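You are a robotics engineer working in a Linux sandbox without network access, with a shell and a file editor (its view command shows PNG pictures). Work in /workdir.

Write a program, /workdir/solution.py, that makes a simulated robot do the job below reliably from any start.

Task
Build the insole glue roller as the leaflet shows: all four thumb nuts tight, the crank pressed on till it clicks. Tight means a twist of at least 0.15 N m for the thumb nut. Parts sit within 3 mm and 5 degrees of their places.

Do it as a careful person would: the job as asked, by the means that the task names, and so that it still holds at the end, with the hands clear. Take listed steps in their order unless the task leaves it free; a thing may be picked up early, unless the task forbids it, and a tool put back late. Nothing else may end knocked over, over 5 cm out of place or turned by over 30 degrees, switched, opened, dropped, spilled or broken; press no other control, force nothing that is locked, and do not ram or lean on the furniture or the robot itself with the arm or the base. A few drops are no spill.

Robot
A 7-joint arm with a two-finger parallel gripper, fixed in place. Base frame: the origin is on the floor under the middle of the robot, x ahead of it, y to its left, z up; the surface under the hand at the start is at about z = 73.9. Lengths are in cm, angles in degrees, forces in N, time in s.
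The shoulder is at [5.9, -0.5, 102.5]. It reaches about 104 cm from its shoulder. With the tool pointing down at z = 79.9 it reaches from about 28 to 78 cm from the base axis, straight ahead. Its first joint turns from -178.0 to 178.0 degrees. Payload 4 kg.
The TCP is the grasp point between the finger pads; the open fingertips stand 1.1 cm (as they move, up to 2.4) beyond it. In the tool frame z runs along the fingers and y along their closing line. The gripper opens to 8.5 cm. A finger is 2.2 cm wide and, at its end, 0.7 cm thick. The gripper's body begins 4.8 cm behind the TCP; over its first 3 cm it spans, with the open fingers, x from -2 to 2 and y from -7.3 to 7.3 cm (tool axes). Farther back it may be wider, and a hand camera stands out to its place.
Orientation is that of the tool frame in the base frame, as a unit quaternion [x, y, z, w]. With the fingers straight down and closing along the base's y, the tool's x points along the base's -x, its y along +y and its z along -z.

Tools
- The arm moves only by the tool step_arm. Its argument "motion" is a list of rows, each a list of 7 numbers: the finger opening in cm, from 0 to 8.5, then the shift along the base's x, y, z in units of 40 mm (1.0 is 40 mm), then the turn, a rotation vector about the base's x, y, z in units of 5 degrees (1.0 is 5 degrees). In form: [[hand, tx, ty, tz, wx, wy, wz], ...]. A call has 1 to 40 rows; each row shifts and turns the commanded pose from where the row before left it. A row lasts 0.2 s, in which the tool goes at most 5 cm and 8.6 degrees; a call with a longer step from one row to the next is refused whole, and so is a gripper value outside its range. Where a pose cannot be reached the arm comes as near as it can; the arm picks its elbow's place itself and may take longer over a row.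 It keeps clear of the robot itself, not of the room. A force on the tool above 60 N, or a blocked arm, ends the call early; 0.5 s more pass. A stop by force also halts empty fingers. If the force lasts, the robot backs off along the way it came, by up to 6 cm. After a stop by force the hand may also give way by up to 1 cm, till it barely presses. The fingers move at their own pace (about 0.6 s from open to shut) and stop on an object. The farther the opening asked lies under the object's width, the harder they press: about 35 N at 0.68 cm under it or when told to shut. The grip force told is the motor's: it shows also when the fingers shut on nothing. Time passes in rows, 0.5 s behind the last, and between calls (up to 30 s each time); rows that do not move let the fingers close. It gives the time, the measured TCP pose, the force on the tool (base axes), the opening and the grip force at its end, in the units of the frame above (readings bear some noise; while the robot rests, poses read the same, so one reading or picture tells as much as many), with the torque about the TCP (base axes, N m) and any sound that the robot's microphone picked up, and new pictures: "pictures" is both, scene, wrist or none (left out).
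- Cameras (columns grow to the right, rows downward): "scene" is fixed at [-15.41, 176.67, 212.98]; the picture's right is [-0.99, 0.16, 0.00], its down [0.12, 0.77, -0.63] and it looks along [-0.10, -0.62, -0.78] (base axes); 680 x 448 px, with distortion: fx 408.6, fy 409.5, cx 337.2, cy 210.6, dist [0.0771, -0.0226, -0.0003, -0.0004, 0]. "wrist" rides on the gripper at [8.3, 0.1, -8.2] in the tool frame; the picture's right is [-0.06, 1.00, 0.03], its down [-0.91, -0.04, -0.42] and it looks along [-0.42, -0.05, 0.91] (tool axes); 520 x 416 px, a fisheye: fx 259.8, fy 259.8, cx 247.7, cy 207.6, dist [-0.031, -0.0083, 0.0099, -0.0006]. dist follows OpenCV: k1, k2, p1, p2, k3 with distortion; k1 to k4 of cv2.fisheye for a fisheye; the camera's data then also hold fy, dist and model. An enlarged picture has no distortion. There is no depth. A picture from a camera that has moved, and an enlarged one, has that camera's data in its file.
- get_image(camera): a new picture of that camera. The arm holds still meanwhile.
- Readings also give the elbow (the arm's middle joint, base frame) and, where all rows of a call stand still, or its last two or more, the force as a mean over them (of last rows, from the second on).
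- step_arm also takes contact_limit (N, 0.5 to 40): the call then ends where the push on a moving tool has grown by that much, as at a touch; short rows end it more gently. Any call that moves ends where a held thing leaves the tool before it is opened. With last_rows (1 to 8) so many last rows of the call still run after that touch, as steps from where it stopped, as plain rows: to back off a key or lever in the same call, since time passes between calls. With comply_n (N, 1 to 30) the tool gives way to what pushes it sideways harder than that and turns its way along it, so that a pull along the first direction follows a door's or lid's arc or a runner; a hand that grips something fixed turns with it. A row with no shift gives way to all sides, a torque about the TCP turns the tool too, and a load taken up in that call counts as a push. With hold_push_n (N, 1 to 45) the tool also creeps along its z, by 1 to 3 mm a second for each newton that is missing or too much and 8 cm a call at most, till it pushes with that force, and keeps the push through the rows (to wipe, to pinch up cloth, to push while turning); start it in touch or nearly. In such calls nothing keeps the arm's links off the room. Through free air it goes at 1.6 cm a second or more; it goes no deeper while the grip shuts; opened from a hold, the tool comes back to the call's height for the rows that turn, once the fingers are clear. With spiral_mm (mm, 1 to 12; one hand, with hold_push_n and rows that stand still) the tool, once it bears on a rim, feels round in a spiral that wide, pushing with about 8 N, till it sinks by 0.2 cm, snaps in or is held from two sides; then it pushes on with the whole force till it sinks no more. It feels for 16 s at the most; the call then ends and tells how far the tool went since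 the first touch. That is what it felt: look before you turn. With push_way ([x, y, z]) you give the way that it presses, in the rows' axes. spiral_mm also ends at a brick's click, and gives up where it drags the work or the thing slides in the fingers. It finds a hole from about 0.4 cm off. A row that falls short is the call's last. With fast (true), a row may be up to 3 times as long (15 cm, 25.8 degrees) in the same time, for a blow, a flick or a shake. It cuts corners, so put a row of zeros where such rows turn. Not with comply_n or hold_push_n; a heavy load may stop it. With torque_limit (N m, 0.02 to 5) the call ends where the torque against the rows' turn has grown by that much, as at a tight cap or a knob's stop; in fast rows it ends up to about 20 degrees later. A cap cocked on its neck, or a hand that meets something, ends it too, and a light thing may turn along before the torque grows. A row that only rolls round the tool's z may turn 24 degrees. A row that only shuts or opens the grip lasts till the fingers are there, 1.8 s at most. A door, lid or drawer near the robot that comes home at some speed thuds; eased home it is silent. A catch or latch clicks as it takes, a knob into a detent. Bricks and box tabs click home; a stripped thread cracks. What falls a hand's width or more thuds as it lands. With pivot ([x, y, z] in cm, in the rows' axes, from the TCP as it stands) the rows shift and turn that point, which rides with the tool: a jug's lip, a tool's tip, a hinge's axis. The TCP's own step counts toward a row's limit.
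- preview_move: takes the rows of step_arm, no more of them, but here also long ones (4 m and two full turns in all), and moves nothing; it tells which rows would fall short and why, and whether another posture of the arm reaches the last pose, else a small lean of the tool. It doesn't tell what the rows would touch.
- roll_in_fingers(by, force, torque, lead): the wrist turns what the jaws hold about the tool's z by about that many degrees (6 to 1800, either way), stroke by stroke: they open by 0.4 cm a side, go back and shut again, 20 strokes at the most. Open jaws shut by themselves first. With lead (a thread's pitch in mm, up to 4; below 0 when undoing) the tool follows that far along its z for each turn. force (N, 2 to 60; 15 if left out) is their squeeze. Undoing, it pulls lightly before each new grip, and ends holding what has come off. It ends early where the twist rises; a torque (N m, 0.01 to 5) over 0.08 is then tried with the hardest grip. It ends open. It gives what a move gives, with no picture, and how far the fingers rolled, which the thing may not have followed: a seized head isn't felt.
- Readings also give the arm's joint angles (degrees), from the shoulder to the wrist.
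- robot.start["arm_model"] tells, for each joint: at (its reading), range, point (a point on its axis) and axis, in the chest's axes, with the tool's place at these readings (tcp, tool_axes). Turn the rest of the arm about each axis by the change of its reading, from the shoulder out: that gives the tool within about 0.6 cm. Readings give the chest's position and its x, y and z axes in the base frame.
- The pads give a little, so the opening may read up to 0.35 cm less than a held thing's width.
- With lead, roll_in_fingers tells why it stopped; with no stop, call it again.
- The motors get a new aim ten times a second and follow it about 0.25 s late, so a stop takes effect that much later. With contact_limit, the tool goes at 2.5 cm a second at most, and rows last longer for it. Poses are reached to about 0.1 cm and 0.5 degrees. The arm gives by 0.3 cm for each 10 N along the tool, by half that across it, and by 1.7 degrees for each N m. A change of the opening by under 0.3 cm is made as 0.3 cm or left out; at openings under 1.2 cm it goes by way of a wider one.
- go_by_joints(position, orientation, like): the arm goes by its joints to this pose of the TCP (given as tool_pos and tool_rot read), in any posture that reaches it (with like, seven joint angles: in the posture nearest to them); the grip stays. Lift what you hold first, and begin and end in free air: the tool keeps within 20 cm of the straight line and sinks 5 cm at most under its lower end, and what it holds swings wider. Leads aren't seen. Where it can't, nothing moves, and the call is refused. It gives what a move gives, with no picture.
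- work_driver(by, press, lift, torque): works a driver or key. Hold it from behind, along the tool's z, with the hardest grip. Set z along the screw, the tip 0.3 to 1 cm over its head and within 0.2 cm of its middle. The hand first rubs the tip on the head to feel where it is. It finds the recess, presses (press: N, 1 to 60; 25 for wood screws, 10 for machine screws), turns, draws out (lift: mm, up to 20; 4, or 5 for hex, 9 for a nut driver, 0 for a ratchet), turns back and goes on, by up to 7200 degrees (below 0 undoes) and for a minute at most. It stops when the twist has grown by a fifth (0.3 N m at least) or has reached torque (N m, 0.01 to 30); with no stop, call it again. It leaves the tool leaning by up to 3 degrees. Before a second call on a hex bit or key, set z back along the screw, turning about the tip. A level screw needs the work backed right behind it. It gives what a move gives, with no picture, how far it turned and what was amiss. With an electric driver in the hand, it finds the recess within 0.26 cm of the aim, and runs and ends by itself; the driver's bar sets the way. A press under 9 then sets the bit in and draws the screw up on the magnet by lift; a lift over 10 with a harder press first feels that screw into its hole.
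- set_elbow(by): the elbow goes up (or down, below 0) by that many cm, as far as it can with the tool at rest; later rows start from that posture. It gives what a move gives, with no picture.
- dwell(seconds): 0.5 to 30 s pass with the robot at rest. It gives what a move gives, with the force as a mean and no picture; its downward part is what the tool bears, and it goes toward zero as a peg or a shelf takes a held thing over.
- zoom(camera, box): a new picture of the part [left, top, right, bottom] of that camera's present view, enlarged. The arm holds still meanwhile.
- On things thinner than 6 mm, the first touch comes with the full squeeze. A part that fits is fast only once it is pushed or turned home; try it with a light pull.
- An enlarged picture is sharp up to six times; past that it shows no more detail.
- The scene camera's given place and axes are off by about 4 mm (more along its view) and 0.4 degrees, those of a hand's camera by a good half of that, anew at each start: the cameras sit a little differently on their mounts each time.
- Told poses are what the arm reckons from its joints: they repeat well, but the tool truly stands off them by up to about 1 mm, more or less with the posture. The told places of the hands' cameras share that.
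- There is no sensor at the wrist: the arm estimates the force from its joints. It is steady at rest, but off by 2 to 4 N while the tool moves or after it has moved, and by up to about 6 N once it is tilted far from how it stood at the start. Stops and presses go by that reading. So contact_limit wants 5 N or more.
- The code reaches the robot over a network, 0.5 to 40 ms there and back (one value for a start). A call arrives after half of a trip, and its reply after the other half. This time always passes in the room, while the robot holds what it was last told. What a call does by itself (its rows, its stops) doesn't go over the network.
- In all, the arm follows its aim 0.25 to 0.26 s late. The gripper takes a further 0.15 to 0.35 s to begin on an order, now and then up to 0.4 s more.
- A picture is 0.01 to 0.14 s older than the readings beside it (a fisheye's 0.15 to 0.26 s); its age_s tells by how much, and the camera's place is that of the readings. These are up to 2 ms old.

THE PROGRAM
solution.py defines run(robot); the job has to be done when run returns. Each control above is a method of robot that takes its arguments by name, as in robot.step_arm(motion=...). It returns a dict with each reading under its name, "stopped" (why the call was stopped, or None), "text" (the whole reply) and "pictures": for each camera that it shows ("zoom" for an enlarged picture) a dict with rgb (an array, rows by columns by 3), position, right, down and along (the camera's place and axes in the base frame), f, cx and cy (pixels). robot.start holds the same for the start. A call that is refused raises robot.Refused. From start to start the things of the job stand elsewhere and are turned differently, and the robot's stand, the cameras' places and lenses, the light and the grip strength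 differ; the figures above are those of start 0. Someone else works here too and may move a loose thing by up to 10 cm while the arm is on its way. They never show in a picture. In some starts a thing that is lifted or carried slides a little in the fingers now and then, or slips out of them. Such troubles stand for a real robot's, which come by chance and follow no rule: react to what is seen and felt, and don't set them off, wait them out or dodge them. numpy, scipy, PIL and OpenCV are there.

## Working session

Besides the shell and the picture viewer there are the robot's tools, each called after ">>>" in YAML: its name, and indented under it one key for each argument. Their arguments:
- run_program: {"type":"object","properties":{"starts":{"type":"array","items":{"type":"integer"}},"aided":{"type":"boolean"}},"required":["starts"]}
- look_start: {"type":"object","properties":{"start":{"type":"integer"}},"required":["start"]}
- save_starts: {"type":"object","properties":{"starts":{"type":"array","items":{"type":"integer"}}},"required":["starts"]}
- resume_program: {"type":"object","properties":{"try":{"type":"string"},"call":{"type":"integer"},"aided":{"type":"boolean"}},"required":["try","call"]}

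Start 0 reads:
time_s: 0.0
tool_pos: [54.27, 13.61, 107.51]
tool_rot: [0.0, 1.0, 0.0, 0.001]
force: [0.0, 0.0, 0.0]
torque: [0.0, 0.0, 0.0]
opening: 8.53
gripper_force: 0.1
joint angles: [-5.5, 31.3, -39.7, 65.7, 19.4, 89.2, 149.9]
elbow: [27.31, -2.71, 138.7]
chest position: [-0.01, 0.0, 102.49]
chest axes: [[1.0, 0.0003, 0.0], [-0.0003, 1.0, 0.0], [0.0, 0.0, 1.0]]
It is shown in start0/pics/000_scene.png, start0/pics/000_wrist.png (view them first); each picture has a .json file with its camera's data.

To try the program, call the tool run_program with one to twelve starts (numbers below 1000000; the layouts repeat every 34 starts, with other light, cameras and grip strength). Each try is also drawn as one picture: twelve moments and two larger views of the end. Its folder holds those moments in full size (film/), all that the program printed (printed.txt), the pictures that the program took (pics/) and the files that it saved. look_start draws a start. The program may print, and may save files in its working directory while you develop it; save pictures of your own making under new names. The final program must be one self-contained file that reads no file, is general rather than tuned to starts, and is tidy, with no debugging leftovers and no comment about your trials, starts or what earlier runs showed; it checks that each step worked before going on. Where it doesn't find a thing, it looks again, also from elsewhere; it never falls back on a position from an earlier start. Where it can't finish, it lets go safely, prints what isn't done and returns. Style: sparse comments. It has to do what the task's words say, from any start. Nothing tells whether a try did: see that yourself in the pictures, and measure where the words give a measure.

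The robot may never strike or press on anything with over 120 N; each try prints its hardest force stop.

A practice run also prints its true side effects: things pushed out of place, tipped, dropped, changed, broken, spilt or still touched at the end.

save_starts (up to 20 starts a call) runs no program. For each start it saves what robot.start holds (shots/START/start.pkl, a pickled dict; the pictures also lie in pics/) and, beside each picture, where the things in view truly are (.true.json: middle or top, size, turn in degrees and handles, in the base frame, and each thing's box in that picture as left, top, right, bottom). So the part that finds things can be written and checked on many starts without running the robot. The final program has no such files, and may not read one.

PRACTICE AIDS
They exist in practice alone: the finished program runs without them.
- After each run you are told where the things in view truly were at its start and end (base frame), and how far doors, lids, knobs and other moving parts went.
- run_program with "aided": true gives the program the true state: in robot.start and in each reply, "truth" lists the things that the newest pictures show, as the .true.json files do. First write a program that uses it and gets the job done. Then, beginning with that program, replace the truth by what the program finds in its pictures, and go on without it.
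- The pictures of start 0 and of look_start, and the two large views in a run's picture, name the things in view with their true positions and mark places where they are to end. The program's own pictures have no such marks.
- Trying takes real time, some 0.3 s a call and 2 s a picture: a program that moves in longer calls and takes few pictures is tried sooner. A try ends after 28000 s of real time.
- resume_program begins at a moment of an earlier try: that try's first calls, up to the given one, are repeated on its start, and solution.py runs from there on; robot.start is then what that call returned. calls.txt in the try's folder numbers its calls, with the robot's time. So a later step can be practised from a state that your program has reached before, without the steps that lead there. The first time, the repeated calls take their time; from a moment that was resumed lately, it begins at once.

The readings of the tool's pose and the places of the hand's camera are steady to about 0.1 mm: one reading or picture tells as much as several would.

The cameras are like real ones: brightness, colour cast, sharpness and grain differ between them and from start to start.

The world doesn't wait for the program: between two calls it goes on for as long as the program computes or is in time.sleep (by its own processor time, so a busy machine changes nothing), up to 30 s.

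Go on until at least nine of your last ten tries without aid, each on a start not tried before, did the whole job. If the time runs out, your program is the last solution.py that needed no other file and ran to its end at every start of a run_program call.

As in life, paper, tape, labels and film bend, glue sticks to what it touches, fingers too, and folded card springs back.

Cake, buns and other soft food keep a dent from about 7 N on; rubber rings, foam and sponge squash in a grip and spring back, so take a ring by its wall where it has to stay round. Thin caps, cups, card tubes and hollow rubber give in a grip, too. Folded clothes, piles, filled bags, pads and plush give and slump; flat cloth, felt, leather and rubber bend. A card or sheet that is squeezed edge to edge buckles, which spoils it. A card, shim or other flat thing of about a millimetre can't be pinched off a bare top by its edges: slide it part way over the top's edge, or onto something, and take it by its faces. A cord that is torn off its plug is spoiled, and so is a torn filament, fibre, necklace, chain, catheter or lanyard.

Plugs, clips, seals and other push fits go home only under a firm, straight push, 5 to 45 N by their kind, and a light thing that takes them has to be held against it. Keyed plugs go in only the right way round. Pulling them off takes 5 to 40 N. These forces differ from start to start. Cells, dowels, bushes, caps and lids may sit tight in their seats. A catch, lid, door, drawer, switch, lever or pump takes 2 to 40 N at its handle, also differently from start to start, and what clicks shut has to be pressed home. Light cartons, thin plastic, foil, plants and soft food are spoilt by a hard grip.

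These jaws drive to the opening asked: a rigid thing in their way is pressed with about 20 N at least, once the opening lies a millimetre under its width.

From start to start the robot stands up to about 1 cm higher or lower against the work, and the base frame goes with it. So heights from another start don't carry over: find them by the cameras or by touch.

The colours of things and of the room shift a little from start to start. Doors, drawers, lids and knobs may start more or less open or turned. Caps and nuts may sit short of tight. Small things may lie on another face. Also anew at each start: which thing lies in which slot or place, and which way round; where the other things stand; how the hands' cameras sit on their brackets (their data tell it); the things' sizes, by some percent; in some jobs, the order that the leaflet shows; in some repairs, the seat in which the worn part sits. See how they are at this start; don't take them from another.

View /workdir/start0/pics/000_scene.png

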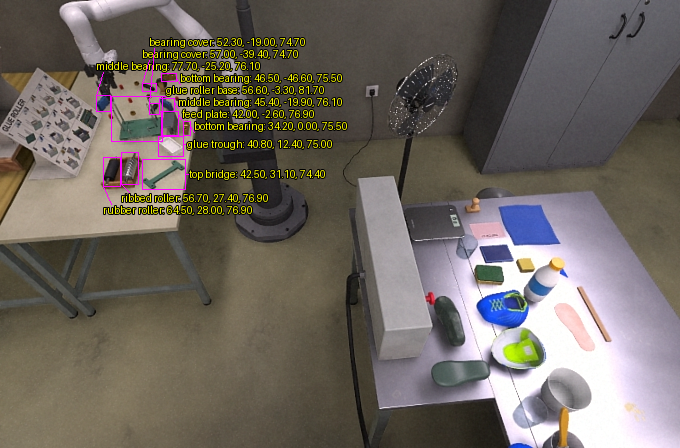

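View /workdir/start0/pics/000_wrist.png

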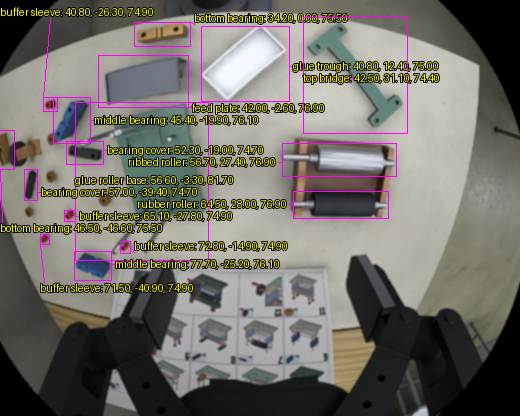

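```bash
cd /workdir; ls -laR . | head -50; cat start0/pics/*.json; nproc; free -g; python3 -c "import cv2, scipy, numpy; print(cv2.__version__, scipy.__version__, numpy.__version__)"; python3 --version
```

```text
.:
total 16
drwxr-xr-x  4 agent agent 4096 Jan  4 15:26 .
drwxr-xr-x 22 root  root  4096 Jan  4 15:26 ..
drwxr-xr-x  2 agent agent 4096 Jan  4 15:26 pics
drwxr-xr-x  3 agent agent 4096 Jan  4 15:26 start0

./pics:
total 8
drwxr-xr-x 2 agent agent 4096 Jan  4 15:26 .
drwxr-xr-x 4 agent agent 4096 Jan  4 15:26 ..

./start0:
total 12
drwxr-xr-x 3 agent agent 4096 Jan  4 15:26 .
drwxr-xr-x 4 agent agent 4096 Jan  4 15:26 ..
drwxr-xr-x 2 agent agent 4096 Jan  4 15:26 pics

./start0/pics:
total 740
drwxr-xr-x 2 agent agent   4096 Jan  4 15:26 .
drwxr-xr-x 3 agent agent   4096 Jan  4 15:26 ..
-rw-r--r-- 1 agent agent    278 Jan  1  1970 000_scene.json
-rw-r--r-- 1 agent agent 461431 Jan  1  1970 000_scene.png
-rw-r--r-- 1 agent agent    275 Jan  1  1970 000_wrist.json
-rw-r--r-- 1 agent agent 277452 Jan  1  1970 000_wrist.png
{"position": [-15.41, 176.67, 212.98], "right": [-0.9876, 0.1573, 0.0], "down": [0.1223, 0.7682, -0.6284], "along": [-0.0988, -0.6206, -0.7779], "f": 408.6, "cx": 337.2, "cy": 210.6, "fy": 409.5, "dist": [0.0771, -0.0226, -0.0003, -0.0004, 0], "model": "radial", "age_s": 0.122}{"position": [46.02, 13.65, 115.64], "right": [0.0551, 0.9982, -0.0253], "down": [0.9044, -0.0391, 0.4249], "along": [0.4232, -0.0463, -0.9049], "f": 259.8, "cx": 247.7, "cy": 207.6, "fy": 259.8, "dist": [-0.031, -0.0083, 0.0099, -0.0006], "model": "fisheye", "age_s": 0.203}2
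               total        used        free      shared  buff/cache   available
Mem:               3           0           3           0           0           3
Swap:              0           0           0
4.12.0 1.16.1 2.3.5
Python 3.13.15
```

>>> save_starts:
  starts: [0,1,2,3,4,5,6,7,8,9,10,11,12,13,14,15,16]

```text
shots/0: start.pkl, pics/000_scene.true.json, pics/000_wrist.true.json
shots/1: start.pkl, pics/000_scene.true.json, pics/000_wrist.true.json
shots/2: start.pkl, pics/000_scene.true.json, pics/000_wrist.true.json
shots/3: start.pkl, pics/000_scene.true.json, pics/000_wrist.true.json
shots/4: start.pkl, pics/000_scene.true.json, pics/000_wrist.true.json
shots/5: start.pkl, pics/000_scene.true.json, pics/000_wrist.true.json
shots/6: start.pkl, pics/000_scene.true.json, pics/000_wrist.true.json
shots/7: start.pkl, pics/000_scene.true.json, pics/000_wrist.true.json
shots/8: start.pkl, pics/000_scene.true.json, pics/000_wrist.true.json
shots/9: start.pkl, pics/000_scene.true.json, pics/000_wrist.true.json
shots/10: start.pkl, pics/000_scene.true.json, pics/000_wrist.true.json
shots/11: start.pkl, pics/000_scene.true.json, pics/000_wrist.true.json
shots/12: start.pkl, pics/000_scene.true.json, pics/000_wrist.true.json
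shots/13: start.pkl, pics/000_scene.true.json, pics/000_wrist.true.json
shots/14: start.pkl, pics/000_scene.true.json, pics/000_wrist.true.json
shots/15: start.pkl, pics/000_scene.true.json, pics/000_wrist.true.json
shots/16: start.pkl, pics/000_scene.true.json, pics/000_wrist.true.json
```

>>> save_starts:
  starts: [17,18,19,20,21,22,23,24,25,26,27,28,29,30,31,32,33,34,35,36]

```text
shots/17: start.pkl, pics/000_scene.true.json, pics/000_wrist.true.json
shots/18: start.pkl, pics/000_scene.true.json, pics/000_wrist.true.json
shots/19: start.pkl, pics/000_scene.true.json, pics/000_wrist.true.json
shots/20: start.pkl, pics/000_scene.true.json, pics/000_wrist.true.json
shots/21: start.pkl, pics/000_scene.true.json, pics/000_wrist.true.json
shots/22: start.pkl, pics/000_scene.true.json, pics/000_wrist.true.json
shots/23: start.pkl, pics/000_scene.true.json, pics/000_wrist.true.json
shots/24: start.pkl, pics/000_scene.true.json, pics/000_wrist.true.json
shots/25: start.pkl, pics/000_scene.true.json, pics/000_wrist.true.json
shots/26: start.pkl, pics/000_scene.true.json, pics/000_wrist.true.json
shots/27: start.pkl, pics/000_scene.true.json, pics/000_wrist.true.json
shots/28: start.pkl, pics/000_scene.true.json, pics/000_wrist.true.json
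shots/29: start.pkl, pics/000_scene.true.json, pics/000_wrist.true.json
shots/30: start.pkl, pics/000_scene.true.json, pics/000_wrist.true.json
shots/31: start.pkl, pics/000_scene.true.json, pics/000_wrist.true.json
shots/32: start.pkl, pics/000_scene.true.json, pics/000_wrist.true.json
shots/33: start.pkl, pics/000_scene.true.json, pics/000_wrist.true.json
shots/34: start.pkl, pics/000_scene.true.json, pics/000_wrist.true.json
shots/35: start.pkl, pics/000_scene.true.json, pics/000_wrist.true.json
shots/36: start.pkl, pics/000_scene.true.json, pics/000_wrist.true.json
```

>>> look_start:
  start: 1

```text
time_s: 0.0
tool_pos: [39.39, 22.33, 98.91]
tool_rot: [0.001, 1.0, 0.001, -0.001]
force: [0.0, 0.0, 0.0]
torque: [0.0, 0.0, 0.0]
opening: 8.51
gripper_force: 0.2
joint angles: [12.7, 18.4, -27.5, 97.8, 9.0, 66.1, 137.3]
elbow: [18.82, 2.3, 142.49]
chest position: [-0.0, 0.0, 102.48]
chest axes: [[1.0, 0.0001, 0.0], [-0.0001, 1.0, 0.0], [0.0, 0.0, 1.0]]
pictures: runs/003_start1/pics/000_scene.png, runs/003_start1/pics/000_wrist.png
```

```bash
cd /workdir; ls shots/0 shots/0/pics; python3 -c "
import json
for n in ['scene','wrist']:
    d=json.load(open(f'shots/0/pics/000_{n}.true.json'))
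    print(type(d))
    for t in (d if isinstance(d,list) else d.items()): print(t)
import pickle
s=pickle.load(open('shots/0/start.pkl','rb'))
for k,v in s.items():
    if k!='pictures': print(k,v)
for k,v in s['pictures'].items(): print(k,{a:b for a,b in v.items() if a!='rgb'})
"
```

```text
shots/0:
pics
start.pkl

shots/0/pics:
000_scene.json
000_scene.png
000_scene.true.json
000_wrist.json
000_wrist.png
000_wrist.true.json
<class 'dict'>
('time_s', 0.0)
('things', [{'name': 'glue roller base', 'centre': [56.6, -3.3, 81.7], 'size': [19.0, 13.5, 15.6], 'yaw': -176.0, 'tilt': 0, 'foot_top_z': [73.9, 89.5], 'box': [111, 96, 162, 141]}, {'name': 'glue trough', 'centre': [40.8, 12.4, 75.0], 'size': [12.1, 5.8, 2.2], 'yaw': -51.0, 'tilt': 0, 'foot_top_z': [73.9, 76.1], 'box': [158, 136, 183, 156]}, {'name': 'bottom bearing', 'centre': [34.2, 0.0, 75.5], 'size': [1.8, 7.6, 3.2], 'yaw': 177.0, 'tilt': 0, 'foot_top_z': [73.9, 77.1], 'box': [183, 121, 190, 135]}, {'name': 'bottom bearing', 'centre': [46.5, -46.6, 75.5], 'size': [1.8, 7.6, 3.2], 'yaw': 95.0, 'tilt': 0, 'foot_top_z': [73.9, 77.1], 'box': [161, 73, 176, 81]}, {'name': 'ribbed roller', 'centre': [56.7, 27.4, 76.9], 'size': [4.4, 4.4, 19.9], 'yaw': 176.0, 'tilt': 90, 'foot_top_z': [74.3, 79.5], 'box': [121, 152, 138, 184]}, {'name': 'feed plate', 'centre': [42.0, -2.6, 76.9], 'size': [12.0, 5.3, 6.1], 'yaw': -90.0, 'tilt': 0, 'foot_top_z': [73.9, 80.0], 'box': [161, 111, 178, 135]}, {'name': 'middle bearing', 'centre': [77.7, -25.2, 76.1], 'size': [1.8, 7.6, 4.4], 'yaw': -19.0, 'tilt': 0, 'foot_top_z': [73.9, 78.3], 'box': [96, 95, 110, 111]}, {'name': 'middle bearing', 'centre': [45.4, -19.9, 76.1], 'size': [1.8, 7.6, 4.4], 'yaw': 43.0, 'tilt': 0, 'foot_top_z': [73.9, 78.3], 'box': [159, 98, 174, 111]}, {'name': 'rubber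 roller', 'centre': [64.5, 28.0, 76.9], 'size': [4.4, 4.4, 17.8], 'yaw': -4.0, 'tilt': 90, 'foot_top_z': [74.3, 79.5], 'box': [103, 157, 120, 186]}, {'name': 'bearing cover', 'centre': [57.0, -39.4, 74.7], 'size': [1.8, 7.6, 1.6], 'yaw': -131.0, 'tilt': 0, 'foot_top_z': [73.9, 75.5], 'box': [142, 83, 156, 91]}, {'name': 'bearing cover', 'centre': [52.3, -19.0, 74.7], 'size': [1.8, 7.6, 1.6], 'yaw': -16.0, 'tilt': 0, 'foot_top_z': [73.9, 75.5], 'box': [149, 103, 159, 114]}, {'name': 'buffer sleeve', 'centre': [65.1, -27.8, 74.9], 'size': [1.8, 1.8, 2.0], 'yaw': 56.0, 'tilt': 0, 'foot_top_z': [73.9, 75.9]}, {'name': 'buffer sleeve', 'centre': [72.8, -14.9, 74.9], 'size': [1.8, 1.8, 2.0], 'yaw': 66.0, 'tilt': 0, 'foot_top_z': [73.9, 75.9]}, {'name': 'buffer sleeve', 'centre': [40.8, -26.3, 74.9], 'size': [1.8, 1.8, 2.0], 'yaw': -174.0, 'tilt': 0, 'foot_top_z': [73.9, 75.9]}, {'name': 'buffer sleeve', 'centre': [71.5, -40.9, 74.9], 'size': [1.8, 1.8, 2.0], 'yaw': 152.0, 'tilt': 0, 'foot_top_z': [73.9, 75.9]}, {'name': 'top bridge', 'centre': [42.5, 31.1, 74.4], 'size': [17.8, 7.6, 1.0], 'yaw': -139.0, 'tilt': 0, 'foot_top_z': [73.9, 74.9], 'box': [142, 159, 185, 189]}])
<class 'dict'>
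('time_s', 0.0)
('things', [{'name': 'glue roller base', 'centre': [56.6, -3.3, 81.7], 'size': [19.0, 13.5, 15.6], 'yaw': -176.0, 'tilt': 0, 'foot_top_z': [73.9, 89.5], 'box': [75, 102, 208, 260]}, {'name': 'glue trough', 'centre': [40.8, 12.4, 75.0], 'size': [12.1, 5.8, 2.2], 'yaw': -51.0, 'tilt': 0, 'foot_top_z': [73.9, 76.1], 'box': [201, 26, 289, 101]}, {'name': 'bottom bearing', 'centre': [34.2, 0.0, 75.5], 'size': [1.8, 7.6, 3.2], 'yaw': 177.0, 'tilt': 0, 'foot_top_z': [73.9, 77.1], 'box': [134, 22, 190, 46]}, {'name': 'bottom bearing', 'centre': [46.5, -46.6, 75.5], 'size': [1.8, 7.6, 3.2], 'yaw': 95.0, 'tilt': 0, 'foot_top_z': [73.9, 77.1], 'box': [-10, 130, 14, 169]}, {'name': 'ribbed roller', 'centre': [56.7, 27.4, 76.9], 'size': [4.4, 4.4, 19.9], 'yaw': 176.0, 'tilt': 90, 'foot_top_z': [74.3, 79.5], 'box': [282, 143, 396, 176]}, {'name': 'feed plate', 'centre': [42.0, -2.6, 76.9], 'size': [12.0, 5.3, 6.1], 'yaw': -90.0, 'tilt': 0, 'foot_top_z': [73.9, 80.0], 'box': [98, 55, 188, 107]}, {'name': 'middle bearing', 'centre': [77.7, -25.2, 76.1], 'size': [1.8, 7.6, 4.4], 'yaw': -19.0, 'tilt': 0, 'foot_top_z': [73.9, 78.3], 'box': [74, 251, 111, 280]}, {'name': 'middle bearing', 'centre': [45.4, -19.9, 76.1], 'size': [1.8, 7.6, 4.4], 'yaw': 43.0, 'tilt': 0, 'foot_top_z': [73.9, 78.3], 'box': [53, 97, 90, 143]}, {'name': 'rubber roller', 'centre': [64.5, 28.0, 76.9], 'size': [4.4, 4.4, 17.8], 'yaw': -4.0, 'tilt': 90, 'foot_top_z': [74.3, 79.5], 'box': [293, 191, 388, 218]}, {'name': 'bearing cover', 'centre': [57.0, -39.4, 74.7], 'size': [1.8, 7.6, 1.6], 'yaw': -131.0, 'tilt': 0, 'foot_top_z': [73.9, 75.5], 'box': [24, 169, 37, 200]}, {'name': 'bearing cover', 'centre': [52.3, -19.0, 74.7], 'size': [1.8, 7.6, 1.6], 'yaw': -16.0, 'tilt': 0, 'foot_top_z': [73.9, 75.5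], 'box': [66, 141, 103, 164]}, {'name': 'buffer sleeve', 'centre': [65.1, -27.8, 74.9], 'size': [1.8, 1.8, 2.0], 'yaw': 56.0, 'tilt': 0, 'foot_top_z': [73.9, 75.9], 'box': [64, 210, 75, 221]}, {'name': 'buffer sleeve', 'centre': [72.8, -14.9, 74.9], 'size': [1.8, 1.8, 2.0], 'yaw': 66.0, 'tilt': 0, 'foot_top_z': [73.9, 75.9], 'box': [120, 241, 130, 253]}, {'name': 'buffer sleeve', 'centre': [40.8, -26.3, 74.9], 'size': [1.8, 1.8, 2.0], 'yaw': -174.0, 'tilt': 0, 'foot_top_z': [73.9, 75.9], 'box': [43, 97, 57, 111]}, {'name': 'buffer sleeve', 'centre': [71.5, -40.9, 74.9], 'size': [1.8, 1.8, 2.0], 'yaw': 152.0, 'tilt': 0, 'foot_top_z': [73.9, 75.9], 'box': [40, 234, 49, 244]}, {'name': 'top bridge', 'centre': [42.5, 31.1, 74.4], 'size': [17.8, 7.6, 1.0], 'yaw': -139.0, 'tilt': 0, 'foot_top_z': [73.9, 74.9], 'box': [303, 17, 407, 133]}])
stopped None
text time_s: 0.0
tool_pos: [54.27, 13.61, 107.51]
tool_rot: [0.0, 1.0, 0.0, 0.001]
force: [0.0, 0.0, 0.0]
torque: [0.0, 0.0, 0.0]
opening: 8.53
gripper_force: 0.1
joint angles: [-5.5, 31.3, -39.7, 65.7, 19.4, 89.2, 149.9]
elbow: [27.31, -2.71, 138.7]
chest position: [-0.01, 0.0, 102.49]
chest axes: [[1.0, 0.0003, 0.0], [-0.0003, 1.0, 0.0], [0.0, 0.0, 1.0]]
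time_s 0.0
tool_pos [54.27, 13.61, 107.51]
tool_rot [0.0, 1.0, 0.0, 0.001]
force [0.0, 0.0, 0.0]
torque [0.0, 0.0, 0.0]
opening 8.53
gripper_force 0.1
joint angles [-5.5, 31.3, -39.7, 65.7, 19.4, 89.2, 149.9]
elbow [27.31, -2.71, 138.7]
chest position [-0.01, 0.0, 102.49]
chest axes [[1.0, 0.0003, 0.0], [-0.0003, 1.0, 0.0], [0.0, 0.0, 1.0]]
arm_model {'at': [-5.52, 31.28, -39.73, 65.74, 19.4, 89.16, 149.91], 'range': [[-175.0, 175.0], [-126.0, 126.0], [-175.0, 175.0], [2.0, 145.0], [-175.0, 175.0], [-117.0, 117.0], [-175.0, 175.0]], 'point': [[6.0, 0.0, -12.84], [5.95, -0.54, 0.0], [16.76, -2.22, 17.98], [27.33, -2.75, 36.17], [45.06, 8.23, 36.11], [54.22, 13.56, 35.98], [54.23, 13.59, 19.23]], 'axis': [[0.0, 0.0, 1.0], [0.0962, 0.9954, 0.0], [-0.5169, 0.05, -0.8546], [-0.4696, 0.8181, 0.3319], [-0.8649, -0.5018, 0.0129], [-0.5018, 0.865, -0.0002], [-0.0017, -0.0007, 1.0]], 'slides': [False, False, False, False, False, False, False], 'tcp': [54.26, 13.6, 5.03], 'tool_axes': [[-1.0, -0.0004, -0.0017], [-0.0004, 1.0, 0.0007], [0.0017, 0.0007, -1.0]]}
scene {'position': array([-15.41, 176.67, 212.98]), 'right': array([-0.9876,  0.1573,  0.    ]), 'down': array([ 0.1223,  0.7682, -0.6284]), 'along': array([-0.0988, -0.6206, -0.7779]), 'f': 408.6, 'cx': 337.2, 'cy': 210.6, 'fy': 409.5, 'dist': array([ 0.0771, -0.0226, -0.0003, -0.0004,  0.    ]), 'model': 'radial', 'age_s': 0.122}
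wrist {'position': array([ 46.02,  13.65, 115.64]), 'right': array([ 0.0551,  0.9982, -0.0253]), 'down': array([ 0.9044, -0.0391,  0.4249]), 'along': array([ 0.4232, -0.0463, -0.9049]), 'f': 259.8, 'cx': 247.7, 'cy': 207.6, 'fy': 259.8, 'dist': array([-0.031 , -0.0083,  0.0099, -0.0006]), 'model': 'fisheye', 'age_s': 0.203}
```

View /workdir/runs/003_start1/pics/000_scene.png

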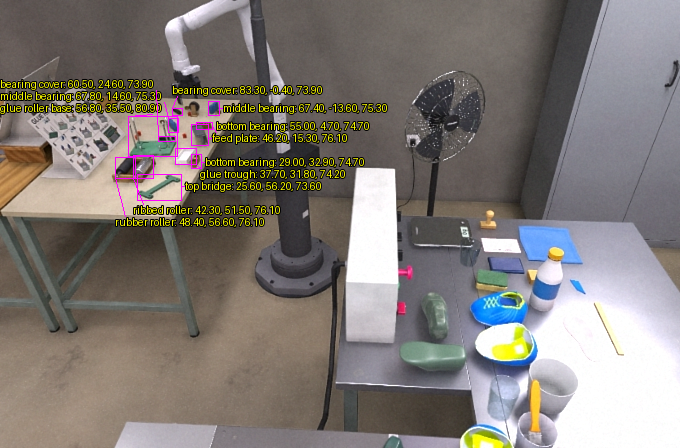

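View /workdir/runs/003_start1/pics/000_wrist.png

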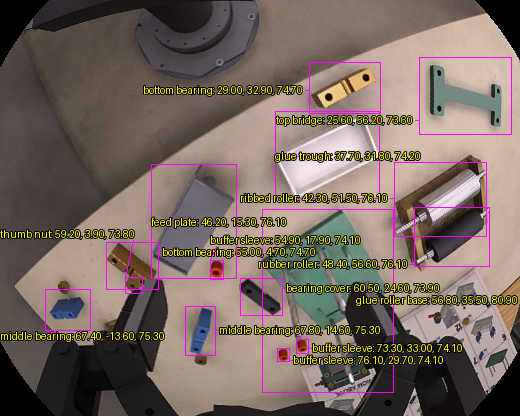

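```bash
cd /workdir; python3 -c "
import json,pickle
for i in range(37):
    s=pickle.load(open(f'shots/{i}/start.pkl','rb'))
    th={}
    for n in ['scene','wrist']:
        d=json.load(open(f'shots/{i}/pics/000_{n}.true.json'))
        for t in d['things']: th[(t['name'],tuple(t.get('centre',t.get('top'))))]=t
    b=[t for t in th.values() if t['name']=='glue roller base'][0]
    from collections import Counter
    print(i,s['tool_pos'],s['tool_rot'],b['centre'],b['size'],b['yaw'],b['foot_top_z'],len(th), s['pictures']['scene']['position'], s['pictures']['wrist']['f'], s['pictures']['wrist']['rgb'].shape)
    if i==0: names=set()
    names|={k[0] for k in th}
print(names)
"
cat > solution.py <<'E'
import numpy as np, os, sys
def run(robot):
    print(os.getcwd(), os.listdir('.'), sys.version, os.cpu_count(), os.path.exists('/workdir'))
    print([m for m in dir(robot) if not m.startswith('_')])
    r=robot.zoom(camera='scene', box=[0,60,120,185]); print(r['text'], r['pictures']['zoom']['rgb'].shape)
    r=robot.zoom(camera='scene', box=[85,60,205,195]); print(r['text'])
    r=robot.zoom(camera='wrist', box=[0,0,260,260]); print(r['text'], {k:v for k,v in r['pictures']['zoom'].items() if k!='rgb'},r['pictures']['zoom']['rgb'].shape)
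    r=robot.zoom(camera='wrist', box=[200,0,440,240]); print(r['text'])
    r=robot.zoom(camera='wrist', box=[100,250,350,400]); print(r['text'])
    r=robot.step_arm(motion=[[8.5,0,0,0,0,-1,0]]*7, pictures='both'); print(r['text'])
    r=robot.zoom(camera='wrist', box=[100,80,350,280]); print(r['text'])
    print(r.get('truth'))
E
```

```text
0 [54.27, 13.61, 107.51] [0.0, 1.0, 0.0, 0.001] [56.6, -3.3, 81.7] [19.0, 13.5, 15.6] -176.0 [73.9, 89.5] 16 [-15.41 176.67 212.98] 259.8 (416, 520, 3)
1 [39.39, 22.33, 98.91] [0.001, 1.0, 0.001, -0.001] [56.8, 35.5, 80.9] [19.0, 13.5, 15.6] -142.0 [73.1, 88.7] 16 [-152.83  162.42  192.52] 281.2 (416, 520, 3)
2 [38.74, 16.28, 98.69] [0.0, 1.0, 0.0, 0.0] [27.2, 53.0, 81.1] [19.0, 13.5, 15.6] -50.0 [73.2, 88.9] 16 [-148.21   75.95  222.03] 255.2 (416, 520, 3)
3 [46.4, 16.48, 107.38] [-0.001, 1.0, 0.0, 0.001] [40.2, 37.8, 82.5] [19.0, 13.5, 15.6] -40.0 [74.7, 90.3] 16 [-148.76  120.55  182.3 ] 245.9 (416, 520, 3)
4 [38.64, -38.18, 98.58] [0.0, 1.0, -0.001, 0.0] [52.9, -30.3, 81.7] [19.0, 13.5, 15.6] -55.0 [73.9, 89.5] 16 [ 81.5  155.56 222.54] 270.9 (416, 520, 3)
5 [48.81, 23.85, 107.43] [-0.001, 1.0, 0.0, 0.0] [52.3, -0.5, 82.0] [19.0, 13.5, 15.6] -68.0 [74.1, 89.8] 16 [-80.89 152.94 204.  ] 248.5 (416, 520, 3)
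6 [23.98, 35.52, 104.1] [0.0, 1.0, 0.0, 0.0] [48.9, 28.5, 80.9] [19.0, 13.5, 15.6] -61.0 [73.1, 88.7] 16 [-197.29  171.5   216.43] 268.4 (416, 520, 3)
7 [41.23, -20.29, 109.69] [0.0, 1.0, 0.0, -0.001] [44.7, 7.9, 82.6] [19.0, 13.5, 15.6] -77.0 [74.7, 90.4] 16 [-107.9   -47.23  222.51] 278.9 (416, 520, 3)
8 [34.68, -30.26, 106.9] [0.0, 1.0, 0.0, 0.0] [41.4, -30.0, 81.4] [19.0, 13.5, 15.6] -116.0 [73.6, 89.2] 16 [ 35.86 175.16 205.09] 272.6 (416, 520, 3)
9 [25.15, 38.51, 102.0] [0.0, 1.0, 0.0, 0.0] [43.9, 38.9, 82.0] [19.0, 13.5, 15.6] -65.0 [74.2, 89.8] 16 [-177.59  124.86  222.24] 254.7 (416, 520, 3)
10 [43.87, 13.82, 106.61] [0.001, 1.0, 0.0, 0.0] [49.1, 48.9, 81.2] [19.0, 13.5, 15.6] -36.0 [73.4, 89.0] 16 [-121.24  120.31  220.16] 269.9 (416, 520, 3)
11 [45.43, 7.0, 102.46] [0.0, 1.0, 0.0, 0.0] [56.4, 14.3, 82.3] [19.0, 13.5, 15.6] -43.0 [74.5, 90.1] 16 [-58.1  185.86 203.17] 280.9 (416, 520, 3)
12 [44.65, 19.92, 102.38] [0.001, 1.0, 0.0, 0.0] [43.5, 34.1, 82.5] [19.0, 13.5, 15.6] -65.0 [74.6, 90.3] 16 [-178.24  147.37  203.32] 267.8 (416, 520, 3)
13 [17.12, 42.68, 98.73] [0.0, 1.0, 0.0, 0.0] [39.8, 45.3, 81.5] [19.0, 13.5, 15.6] -68.0 [73.7, 89.4] 16 [-246.66   98.8   224.53] 273.5 (416, 520, 3)
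14 [54.17, 4.2, 101.23] [0.0, 1.0, 0.0, 0.0] [40.1, 45.1, 82.3] [19.0, 13.5, 15.6] 143.0 [74.5, 90.1] 16 [-173.42  117.52  223.3 ] 257.4 (416, 520, 3)
15 [29.14, 35.53, 105.52] [-0.001, 1.0, 0.0, -0.002] [27.7, 45.2, 82.7] [19.0, 13.5, 15.6] -44.0 [74.9, 90.5] 16 [-163.71   72.    213.33] 277.6 (416, 520, 3)
16 [51.11, -18.44, 100.37] [0.0, 1.0, 0.0, 0.0] [46.8, 20.8, 82.5] [19.0, 13.5, 15.6] -72.0 [74.6, 90.3] 16 [-57.68 189.97 198.6 ] 264.6 (416, 520, 3)
17 [54.24, -2.58, 100.52] [0.001, 1.0, 0.0, 0.0] [49.6, 39.4, 81.2] [19.0, 13.5, 15.6] -100.0 [73.4, 89.0] 16 [-105.74  126.39  219.61] 261.7 (416, 520, 3)
18 [54.34, -1.72, 99.92] [0.0, 1.0, 0.0, 0.001] [50.1, 8.6, 81.2] [19.0, 13.5, 15.6] -91.0 [73.3, 89.0] 16 [-125.97  190.63  134.87] 274.2 (416, 520, 3)
19 [45.28, 8.12, 102.99] [0.0, 1.0, 0.0, 0.0] [35.6, 46.4, 81.3] [19.0, 13.5, 15.6] 71.0 [73.5, 89.1] 16 [-143.39   68.    225.01] 259.0 (416, 520, 3)
20 [49.56, 17.72, 101.4] [0.0, 1.0, 0.0, 0.0] [47.4, 31.4, 81.2] [19.0, 13.5, 15.6] -66.0 [73.4, 89.1] 16 [-122.02  128.78  203.17] 262.4 (416, 520, 3)
21 [54.38, -0.08, 100.35] [0.0, 1.0, 0.0, 0.001] [49.8, 52.8, 82.5] [19.0, 13.5, 15.6] -38.0 [74.7, 90.3] 16 [-161.24   91.4   198.15] 252.7 (416, 520, 3)
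22 [32.28, 32.76, 100.93] [0.0, 1.0, 0.0, 0.0] [54.2, 26.3, 81.8] [19.0, 13.5, 15.6] -9.0 [74.0, 89.7] 16 [-66.12 178.34 205.39] 266.0 (416, 520, 3)
23 [27.38, 36.96, 101.61] [0.001, 1.0, 0.0, 0.0] [37.7, 54.5, 80.9] [19.0, 13.5, 15.6] -20.0 [73.0, 88.7] 16 [-153.76   95.89  204.38] 269.0 (416, 520, 3)
24 [46.44, -16.8, 102.55] [0.0, 1.0, 0.0, 0.0] [59.3, -16.5, 81.6] [19.0, 13.5, 15.6] 135.0 [73.8, 89.4] 16 [ 51.7  185.5  205.46] 252.4 (416, 520, 3)
25 [24.72, 38.81, 105.53] [0.002, 1.0, 0.0, 0.0] [22.2, 45.6, 81.0] [19.0, 13.5, 15.6] 53.0 [73.2, 88.8] 16 [-220.96   87.82  198.29] 250.6 (416, 520, 3)
26 [42.72, 17.01, 100.95] [0.0, 1.0, 0.0, 0.0] [62.3, 12.3, 82.1] [19.0, 13.5, 15.6] 56.0 [74.2, 89.9] 16 [-90.53 199.99 224.18] 274.9 (416, 520, 3)
27 [54.32, -2.11, 99.34] [0.001, 1.0, 0.0, 0.001] [49.3, -7.2, 81.2] [19.0, 13.5, 15.6] 171.0 [73.4, 89.0] 16 [-35.7  244.28 157.95] 272.1 (416, 520, 3)
28 [54.02, -5.66, 98.74] [-0.001, 1.0, 0.0, 0.0] [36.2, 38.8, 81.8] [19.0, 13.5, 15.6] -54.0 [74.0, 89.6] 16 [-222.67  144.8   231.2 ] 269.6 (416, 520, 3)
29 [41.62, -19.46, 109.17] [0.0, 1.0, 0.0, -0.001] [64.9, -0.9, 82.2] [19.0, 13.5, 15.6] 59.0 [74.4, 90.0] 16 [ -7.5  233.5  196.24] 246.8 (416, 520, 3)
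30 [34.15, -30.76, 107.68] [0.0, 1.0, 0.0, 0.0] [44.9, -46.9, 81.9] [19.0, 13.5, 15.6] -68.0 [74.0, 89.7] 16 [115.4  192.61 205.39] 254.4 (416, 520, 3)
31 [51.5, 2.7, 106.19] [-0.001, 1.0, 0.0, 0.0] [54.5, 6.4, 82.7] [19.0, 13.5, 15.6] 23.0 [74.9, 90.5] 16 [-78.39 211.59 205.94] 266.3 (416, 520, 3)
32 [43.42, 15.13, 109.27] [0.0, 1.0, 0.0, 0.0] [41.3, 47.3, 82.3] [19.0, 13.5, 15.6] 41.0 [74.5, 90.1] 16 [-117.38  124.01  227.59] 250.3 (416, 520, 3)
33 [-8.15, 45.27, 102.72] [0.0, 1.0, 0.0, 0.0] [31.5, 55.5, 81.3] [19.0, 13.5, 15.6] -2.0 [73.5, 89.2] 16 [-207.06   85.24  217.82] 259.5 (416, 520, 3)
34 [45.36, 13.71, 106.78] [0.0, 1.0, 0.0, 0.0] [56.6, -3.4, 81.7] [19.0, 13.5, 15.6] -176.0 [73.9, 89.5] 16 [ -6.03 177.39 211.81] 264.2 (416, 520, 3)
35 [52.34, -14.59, 102.09] [0.0, 1.0, 0.0, 0.0] [56.8, 35.5, 80.9] [19.0, 13.5, 15.6] -142.0 [73.1, 88.7] 16 [-171.6   157.78  171.79] 259.2 (416, 520, 3)
36 [20.9, 40.99, 99.34] [-0.001, 1.0, 0.001, 0.001] [27.2, 53.0, 81.1] [19.0, 13.5, 15.6] -50.0 [73.2, 88.9] 16 [-190.99   61.03  182.51] 253.5 (416, 520, 3)
{'thumb nut', 'bottom bearing', 'bearing cover', 'rubber roller', 'top bridge', 'feed plate', 'middle bearing', 'buffer sleeve', 'glue roller base', 'glue trough', 'ribbed roller'}
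```

>>> run_program:
  starts: [0]
  aided: true

```text
start 0: the program ran to its end; ended at 2 s after 7 calls; force stops 0; side effects: none; picture: runs/004_start0/film.png
truly, at the start (base frame, cm): glue roller base middle [56.6, -3.3, 81.7], turned -176.0 degrees; glue trough middle [40.8, 12.4, 75.0], turned -51.0 degrees; bottom bearing middle [34.2, 0.0, 75.5], turned 177.0 degrees; bottom bearing middle [46.5, -46.6, 75.5], turned 95.0 degrees; ribbed roller middle [56.7, 27.4, 76.9], turned 176.0 degrees; feed plate middle [42.0, -2.6, 76.9], turned -90.0 degrees; middle bearing middle [77.7, -25.2, 76.1], turned -19.0 degrees; middle bearing middle [45.4, -19.9, 76.1], turned 43.0 degrees; rubber roller middle [64.5, 28.0, 76.9], turned -4.0 degrees; bearing cover middle [57.0, -39.4, 74.7], turned -131.0 degrees; bearing cover middle [52.3, -19.0, 74.7], turned -16.0 degrees; buffer sleeve middle [65.1, -27.8, 74.9], turned 56.0 degrees; buffer sleeve middle [72.8, -14.9, 74.9], turned 66.0 degrees; buffer sleeve middle [40.8, -26.3, 74.9], turned -174.0 degrees; buffer sleeve middle [71.5, -40.9, 74.9], turned 152.0 degrees; top bridge middle [42.5, 31.1, 74.4], turned -139.0 degrees
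truly, at the end (base frame, cm): glue roller base middle [56.6, -3.3, 81.7], turned -176.0 degrees; glue trough middle [40.8, 12.4, 75.0], turned -51.0 degrees; bottom bearing middle [34.2, 0.0, 75.5], turned 177.0 degrees; bottom bearing middle [46.5, -46.6, 75.5], turned 95.0 degrees; ribbed roller middle [56.7, 27.4, 76.9], turned 176.0 degrees; feed plate middle [42.0, -2.6, 76.9], turned -90.0 degrees; middle bearing middle [77.7, -25.2, 76.1], turned -19.0 degrees; middle bearing middle [45.4, -19.9, 76.1], turned 43.0 degrees; rubber roller middle [64.5, 28.0, 76.9], turned -4.0 degrees; bearing cover middle [57.0, -39.4, 74.7], turned -131.0 degrees; bearing cover middle [52.3, -19.0, 74.7], turned -16.0 degrees; buffer sleeve middle [65.1, -27.8, 74.9], turned 56.0 degrees; buffer sleeve middle [72.8, -14.9, 74.9], turned 66.0 degrees; buffer sleeve middle [71.5, -40.9, 74.9], turned 152.0 degrees; top bridge middle [42.5, 31.1, 74.4], turned -139.0 degrees; thumb nut middle [62.2, -16.4, 74.6], turned 90.0 degrees
ng: 8.53
gripper_force: 0.1
joint angles: [-10.2, 8.3, -38.5, 104.8, 31.8, 40.6, 134.0]
elbow: [11.49, -1.72, 144.19]
joints allow a turn about the tool's z of: [320.0, -70.0]
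chest position: [-0.01, 0.0, 102.49]
chest axes: [[1.0, 0.0, 0.0], [0.0, 1.0, 0.0], [0.0, 0.0, 1.0]]
1.68 times; it has an f, cx and cy of its own
[{'name': 'glue roller base', 'centre': [56.6, -3.3, 81.7], 'size': [19.0, 13.5, 15.6], 'yaw': -176.0, 'tilt': 0, 'foot_top_z': [73.9, 89.5]}, {'name': 'glue trough', 'centre': [40.8, 12.4, 75.0], 'size': [12.1, 5.8, 2.2], 'yaw': -51.0, 'tilt': 0, 'foot_top_z': [73.9, 76.1]}, {'name': 'bottom bearing', 'centre': [34.2, 0.0, 75.5], 'size': [1.8, 7.6, 3.2], 'yaw': 177.0, 'tilt': 0, 'foot_top_z': [73.9, 77.1]}, {'name': 'bottom bearing', 'centre': [46.5, -46.6, 75.5], 'size': [1.8, 7.6, 3.2], 'yaw': 95.0, 'tilt': 0, 'foot_top_z': [73.9, 77.1]}, {'name': 'ribbed roller', 'centre': [56.7, 27.4, 76.9], 'size': [4.4, 4.4, 19.9], 'yaw': 176.0, 'tilt': 90, 'foot_top_z': [74.3, 79.5]}, {'name': 'feed plate', 'centre': [42.0, -2.6, 76.9], 'size': [12.0, 5.3, 6.1], 'yaw': -90.0, 'tilt': 0, 'foot_top_z': [73.9, 80.0]}, {'name': 'middle bearing', 'centre': [77.7, -25.2, 76.1], 'size': [1.8, 7.6, 4.4], 'yaw': -19.0, 'tilt': 0, 'foot_top_z': [73.9, 78.3]}, {'name': 'middle bearing', 'centre': [45.4, -19.9, 76.1], 'size': [1.8, 7.6, 4.4], 'yaw': 43.0, 'tilt': 0, 'foot_top_z': [73.9, 78.3]}, {'name': 'rubber roller', 'centre': [64.5, 28.0, 76.9], 'size': [4.4, 4.4, 17.8], 'yaw': -4.0, 'tilt': 90, 'foot_top_z': [74.3, 79.5]}, {'name': 'bearing cover', 'centre': [57.0, -39.4, 74.7], 'size': [1.8, 7.6, 1.6], 'yaw': -131.0, 'tilt': 0, 'foot_top_z': [73.9, 75.5]}, {'name': 'bearing cover', 'centre': [52.3, -19.0, 74.7], 'size': [1.8, 7.6, 1.6], 'yaw': -16.0, 'tilt': 0, 'foot_top_z': [73.9, 75.5]}, {'name': 'buffer sleeve', 'centre': [65.1, -27.8, 74.9], 'size': [1.8, 1.8, 2.0], 'yaw': 56.0, 'tilt': 0, 'foot_top_z': [73.9, 75.9]}, {'name': 'buffer sleeve',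 'centre': [72.8, -14.9, 74.9], 'size': [1.8, 1.8, 2.0], 'yaw': 66.0, 'tilt': 0, 'foot_top_z': [73.9, 75.9]}, {'name': 'buffer sleeve', 'centre': [40.8, -26.3, 74.9], 'size': [1.8, 1.8, 2.0], 'yaw': -174.0, 'tilt': 0, 'foot_top_z': [73.9, 75.9]}, {'name': 'buffer sleeve', 'centre': [71.5, -40.9, 74.9], 'size': [1.8, 1.8, 2.0], 'yaw': 152.0, 'tilt': 0, 'foot_top_z': [73.9, 75.9]}, {'name': 'top bridge', 'centre': [42.5, 31.1, 74.4], 'size': [17.8, 7.6, 1.0], 'yaw': -139.0, 'tilt': 0, 'foot_top_z': [73.9, 74.9]}]
```

```bash
cd /workdir; ls -R runs/004_start0; head -c 3000 runs/004_start0/printed.txt; cat runs/004_start0/calls.txt
```

```text
runs/004_start0:
calls.txt
film
film.png
pics
printed.txt
solution.py

runs/004_start0/film:
00_0s.png
01_0s.png
02_0s.png
03_2s.png
04_2s.png
05_2s.png
06_2s.png
07_2s.png
08_2s.png
09_2s.png
10_2s.png
11_2s.png

runs/004_start0/pics:
000_scene.json
000_scene.png
000_wrist.json
000_wrist.png
001_zoom.json
001_zoom.png
002_zoom.json
002_zoom.png
003_zoom.json
003_zoom.png
004_zoom.json
004_zoom.png
005_zoom.json
005_zoom.png
006_scene.json
006_scene.png
006_wrist.json
006_wrist.png
007_zoom.json
007_zoom.png
/workdir/runs/004_start0 ['.link', 'solution.py', 'printed.txt', 'pics'] 3.13.15 (main, Aug  5 2026, 12:25:43) [GCC 15.3.0] 2 True
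['Refused', 'start']
3.69 times; it has an f, cx and cy of its own (449, 680, 3)
3.39 times; it has an f, cx and cy of its own
0.81 times; it has an f, cx and cy of its own {'position': array([ 46.02,  13.64, 115.64]), 'right': array([ 0.055 ,  0.9982, -0.0255]), 'down': array([ 0.9044, -0.039 ,  0.4248]), 'along': array([ 0.423 , -0.0464, -0.9049]), 'f': 210.5, 'cx': 451.2, 'cy': 451.2, 'age_s': 0.226} (520, 520, 3)
0.84 times; it has an f, cx and cy of its own
1.41 times; it has an f, cx and cy of its own
time_s: 2.1
tool_pos: [54.3, 13.58, 107.5]
tool_rot: [0.001, 0.953, 0.0, 0.302]
force: [-2.0, 1.9, 0.2]
torque: [-0.2, -0.11, -0.08]
opening: 8.53
gripper_force: 0.1
joint angles: [-10.2, 8.3, -38.5, 104.8, 31.8, 40.6, 134.0]
elbow: [11.49, -1.72, 144.19]
joints allow a turn about the tool's z of: [320.0, -70.0]
chest position: [-0.01, 0.0, 102.49]
chest axes: [[1.0, 0.0, 0.0], [0.0, 1.0, 0.0], [0.0, 0.0, 1.0]]
1.68 times; it has an f, cx and cy of its own
[{'name': 'glue roller base', 'centre': [56.6, -3.3, 81.7], 'size': [19.0, 13.5, 15.6], 'yaw': -176.0, 'tilt': 0, 'foot_top_z': [73.9, 89.5]}, {'name': 'glue trough', 'centre': [40.8, 12.4, 75.0], 'size': [12.1, 5.8, 2.2], 'yaw': -51.0, 'tilt': 0, 'foot_top_z': [73.9, 76.1]}, {'name': 'bottom bearing', 'centre': [34.2, 0.0, 75.5], 'size': [1.8, 7.6, 3.2], 'yaw': 177.0, 'tilt': 0, 'foot_top_z': [73.9, 77.1]}, {'name': 'bottom bearing', 'centre': [46.5, -46.6, 75.5], 'size': [1.8, 7.6, 3.2], 'yaw': 95.0, 'tilt': 0, 'foot_top_z': [73.9, 77.1]}, {'name': 'ribbed roller', 'centre': [56.7, 27.4, 76.9], 'size': [4.4, 4.4, 19.9], 'yaw': 176.0, 'tilt': 90, 'foot_top_z': [74.3, 79.5]}, {'name': 'feed plate', 'centre': [42.0, -2.6, 76.9], 'size': [12.0, 5.3, 6.1], 'yaw': -90.0, 'tilt': 0, 'foot_top_z': [73.9, 80.0]}, {'name':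 'middle bearing', 'centre': [77.7, -25.2, 76.1], 'size': [1.8, 7.6, 4.4], 'yaw': -19.0, 'tilt': 0, 'foot_top_z': [73.9, 78.3]}, {'name': 'middle bearing', 'centre': [45.4, -19.9, 76.1], 'size': [1.8, 7.6, 4.4], 'yaw': 43.0, 'tilt': 0, 'foot_top_z': [73.9, 78.3]}, {'name': 'rubber roller', 'centre': [64.5, 28.0, 76.9], 'size': [4.4, 4.4, 17.8], 'yaw': -4.0, 'tilt': 90, 'foot_top_z': [74.3, 79.5]}, {'name': 'bearing cover', 'centre': [57.0, -39.4, 74.7], 'size': [1.8, 7.6, 1.6], 'yaw': -131.0, 'tilt': 0, 'foot_top_z': [73.9, 75.5]}, {'name': 'bearing cover', 'centre': [52.3, -19.0, 74.7], 'size': [1.8, 7.6, 1.6], 'yaw': -16.0, 'tilt': 0, 'foot_top_z': [73.9, 75.5]}, {'name': 'buffer sleeve', 'centre': [65.1, -27.8, 74.9], 'size': [1.8, 1.8, 2.0], 'yaw': 56.0, 'tilt': 0, 'foot_top_z': [73.9, 75.9]}, {'name': 'buffer sleeve', 'centre': [72.8, -14.9, 74.9], 'size': [1.8, 1.8, 2.0], 'yaw': 66.0, 'tilt': 0, 'foot_top_z': [73.9, 75.9]}, {'name': 'buffer sleeve', 'centre': [40.8, -26.3, 74.9], 'size': [1.8, 1.8, 2.0], 'yaw': -174.0, 'tilt': 0, 'foot_top_z': [731 0.0 s zoom
2 0.1 s zoom
3 0.1 s zoom
4 0.1 s zoom
5 0.1 s zoom
6 2.1 s step_arm
7 2.1 s zoom
```

View /workdir/runs/004_start0/film.png

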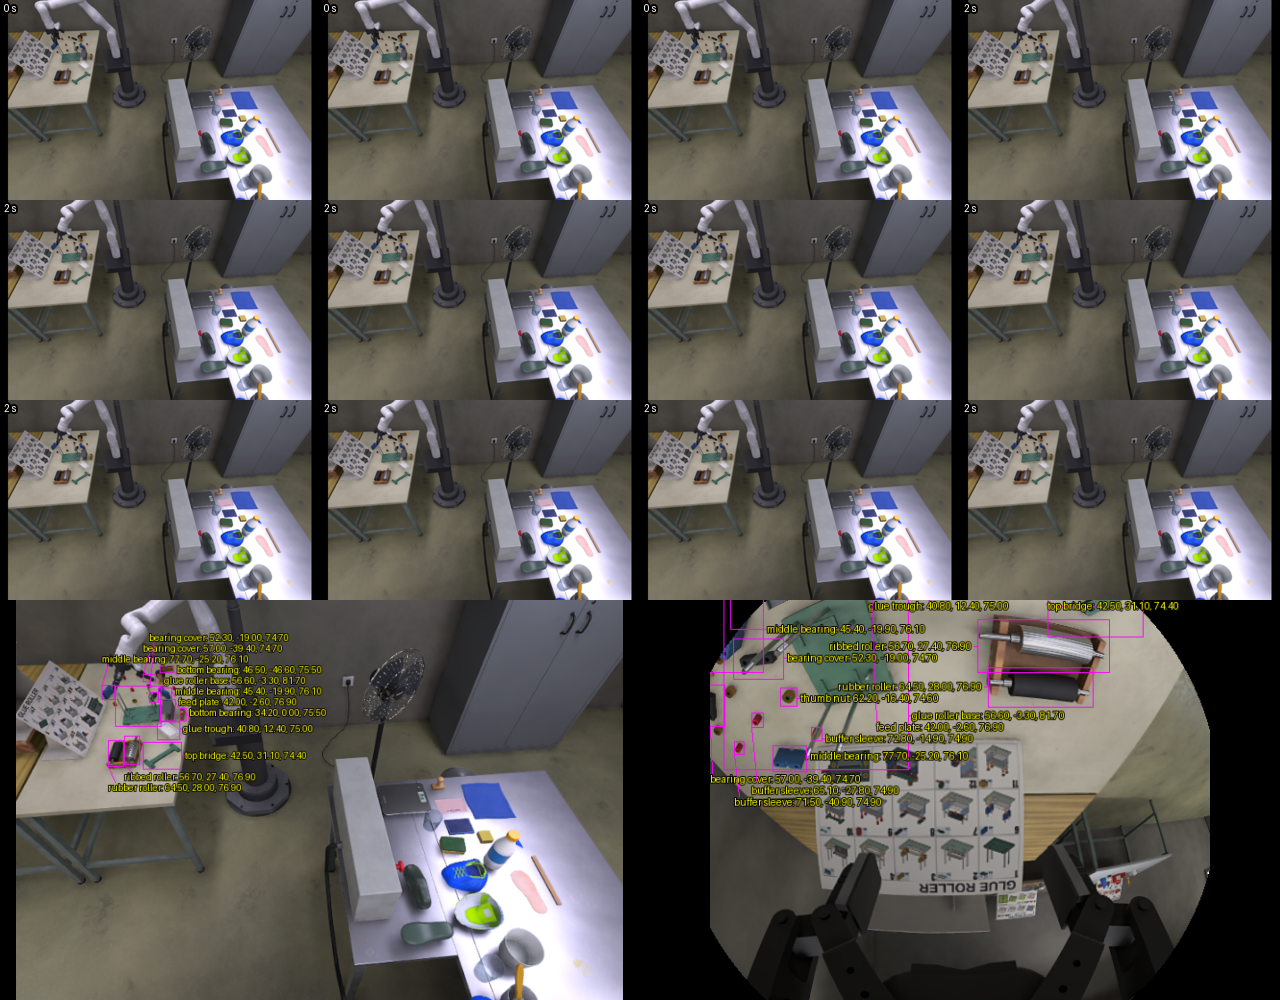

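```bash
cd /workdir; mkdir -p tools tmp; cat > tools/mont.py <<'E'
import sys, cv2, numpy as np
def mont(ims, cols, out, labels=None):
    h=max(i.shape[0] for i in ims); w=max(i.shape[1] for i in ims)
    rows=(len(ims)+cols-1)//cols
    M=np.zeros((rows*h,cols*w,3),np.uint8)
    for k,i in enumerate(ims):
        if i.ndim==2: i=np.dstack([i]*3)
        r,c=divmod(k,cols); M[r*h:r*h+i.shape[0],c*w:c*w+i.shape[1]]=i
        if labels: cv2.putText(M,str(labels[k]),(c*w+3,r*h+14),0,0.45,(0,255,255),1)
    cv2.imwrite(out,M)
if __name__=='__main__':
    out,cols,sc=sys.argv[1],int(sys.argv[2]),float(sys.argv[3])
    ims=[cv2.imread(f) for f in sys.argv[4:]]
    if sc<0: ims=[i[::-1,::-1] for i in ims]; sc=-sc
    ims=[cv2.resize(i,None,fx=sc,fy=sc,interpolation=cv2.INTER_AREA if sc<1 else cv2.INTER_CUBIC) for i in ims]
    mont(ims,cols,out,[f.split('/')[-1][:-4] for f in sys.argv[4:]])
E
python3 tools/mont.py tmp/a.png 2 1 runs/004_start0/pics/00{1,2,3,7}_zoom.png; cat runs/004_start0/pics/00{1,2,3,4,5,7}_zoom.json
```

```text
{"position": [-15.41, 176.67, 212.98], "right": [-0.9876, 0.1573, 0.0], "down": [0.1223, 0.7682, -0.6284], "along": [-0.0988, -0.6206, -0.7779], "f": 1507.9, "cx": 1307.6, "cy": 539.3, "age_s": 0.119}{"position": [-15.41, 176.67, 212.98], "right": [-0.9876, 0.1573, 0.0], "down": [0.1223, 0.7682, -0.6284], "along": [-0.0988, -0.6206, -0.7779], "f": 1384.3, "cx": 976.5, "cy": 500.2, "age_s": 0.115}{"position": [46.02, 13.64, 115.64], "right": [0.055, 0.9982, -0.0255], "down": [0.9044, -0.039, 0.4248], "along": [0.423, -0.0464, -0.9049], "f": 210.5, "cx": 451.2, "cy": 451.2, "age_s": 0.226}{"position": [46.02, 13.63, 115.64], "right": [0.0551, 0.9981, -0.0255], "down": [0.9044, -0.039, 0.4248], "along": [0.423, -0.0465, -0.905], "f": 217.2, "cx": 54.0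, "cy": 465.6, "age_s": 0.223}{"position": [46.02, 13.63, 115.64], "right": [0.0551, 0.9981, -0.0255], "down": [0.9044, -0.0391, 0.4248], "along": [0.423, -0.0465, -0.905], "f": 367.3, "cx": 319.9, "cy": 20.9, "age_s": 0.219}{"position": [42.86, 13.66, 109.45], "right": [0.0616, 0.998, 0.0113], "down": [0.4974, -0.0405, 0.8666], "along": [0.8653, -0.0478, -0.499], "f": 436.2, "cx": 317.4, "cy": 325.2, "age_s": 0.212}
```

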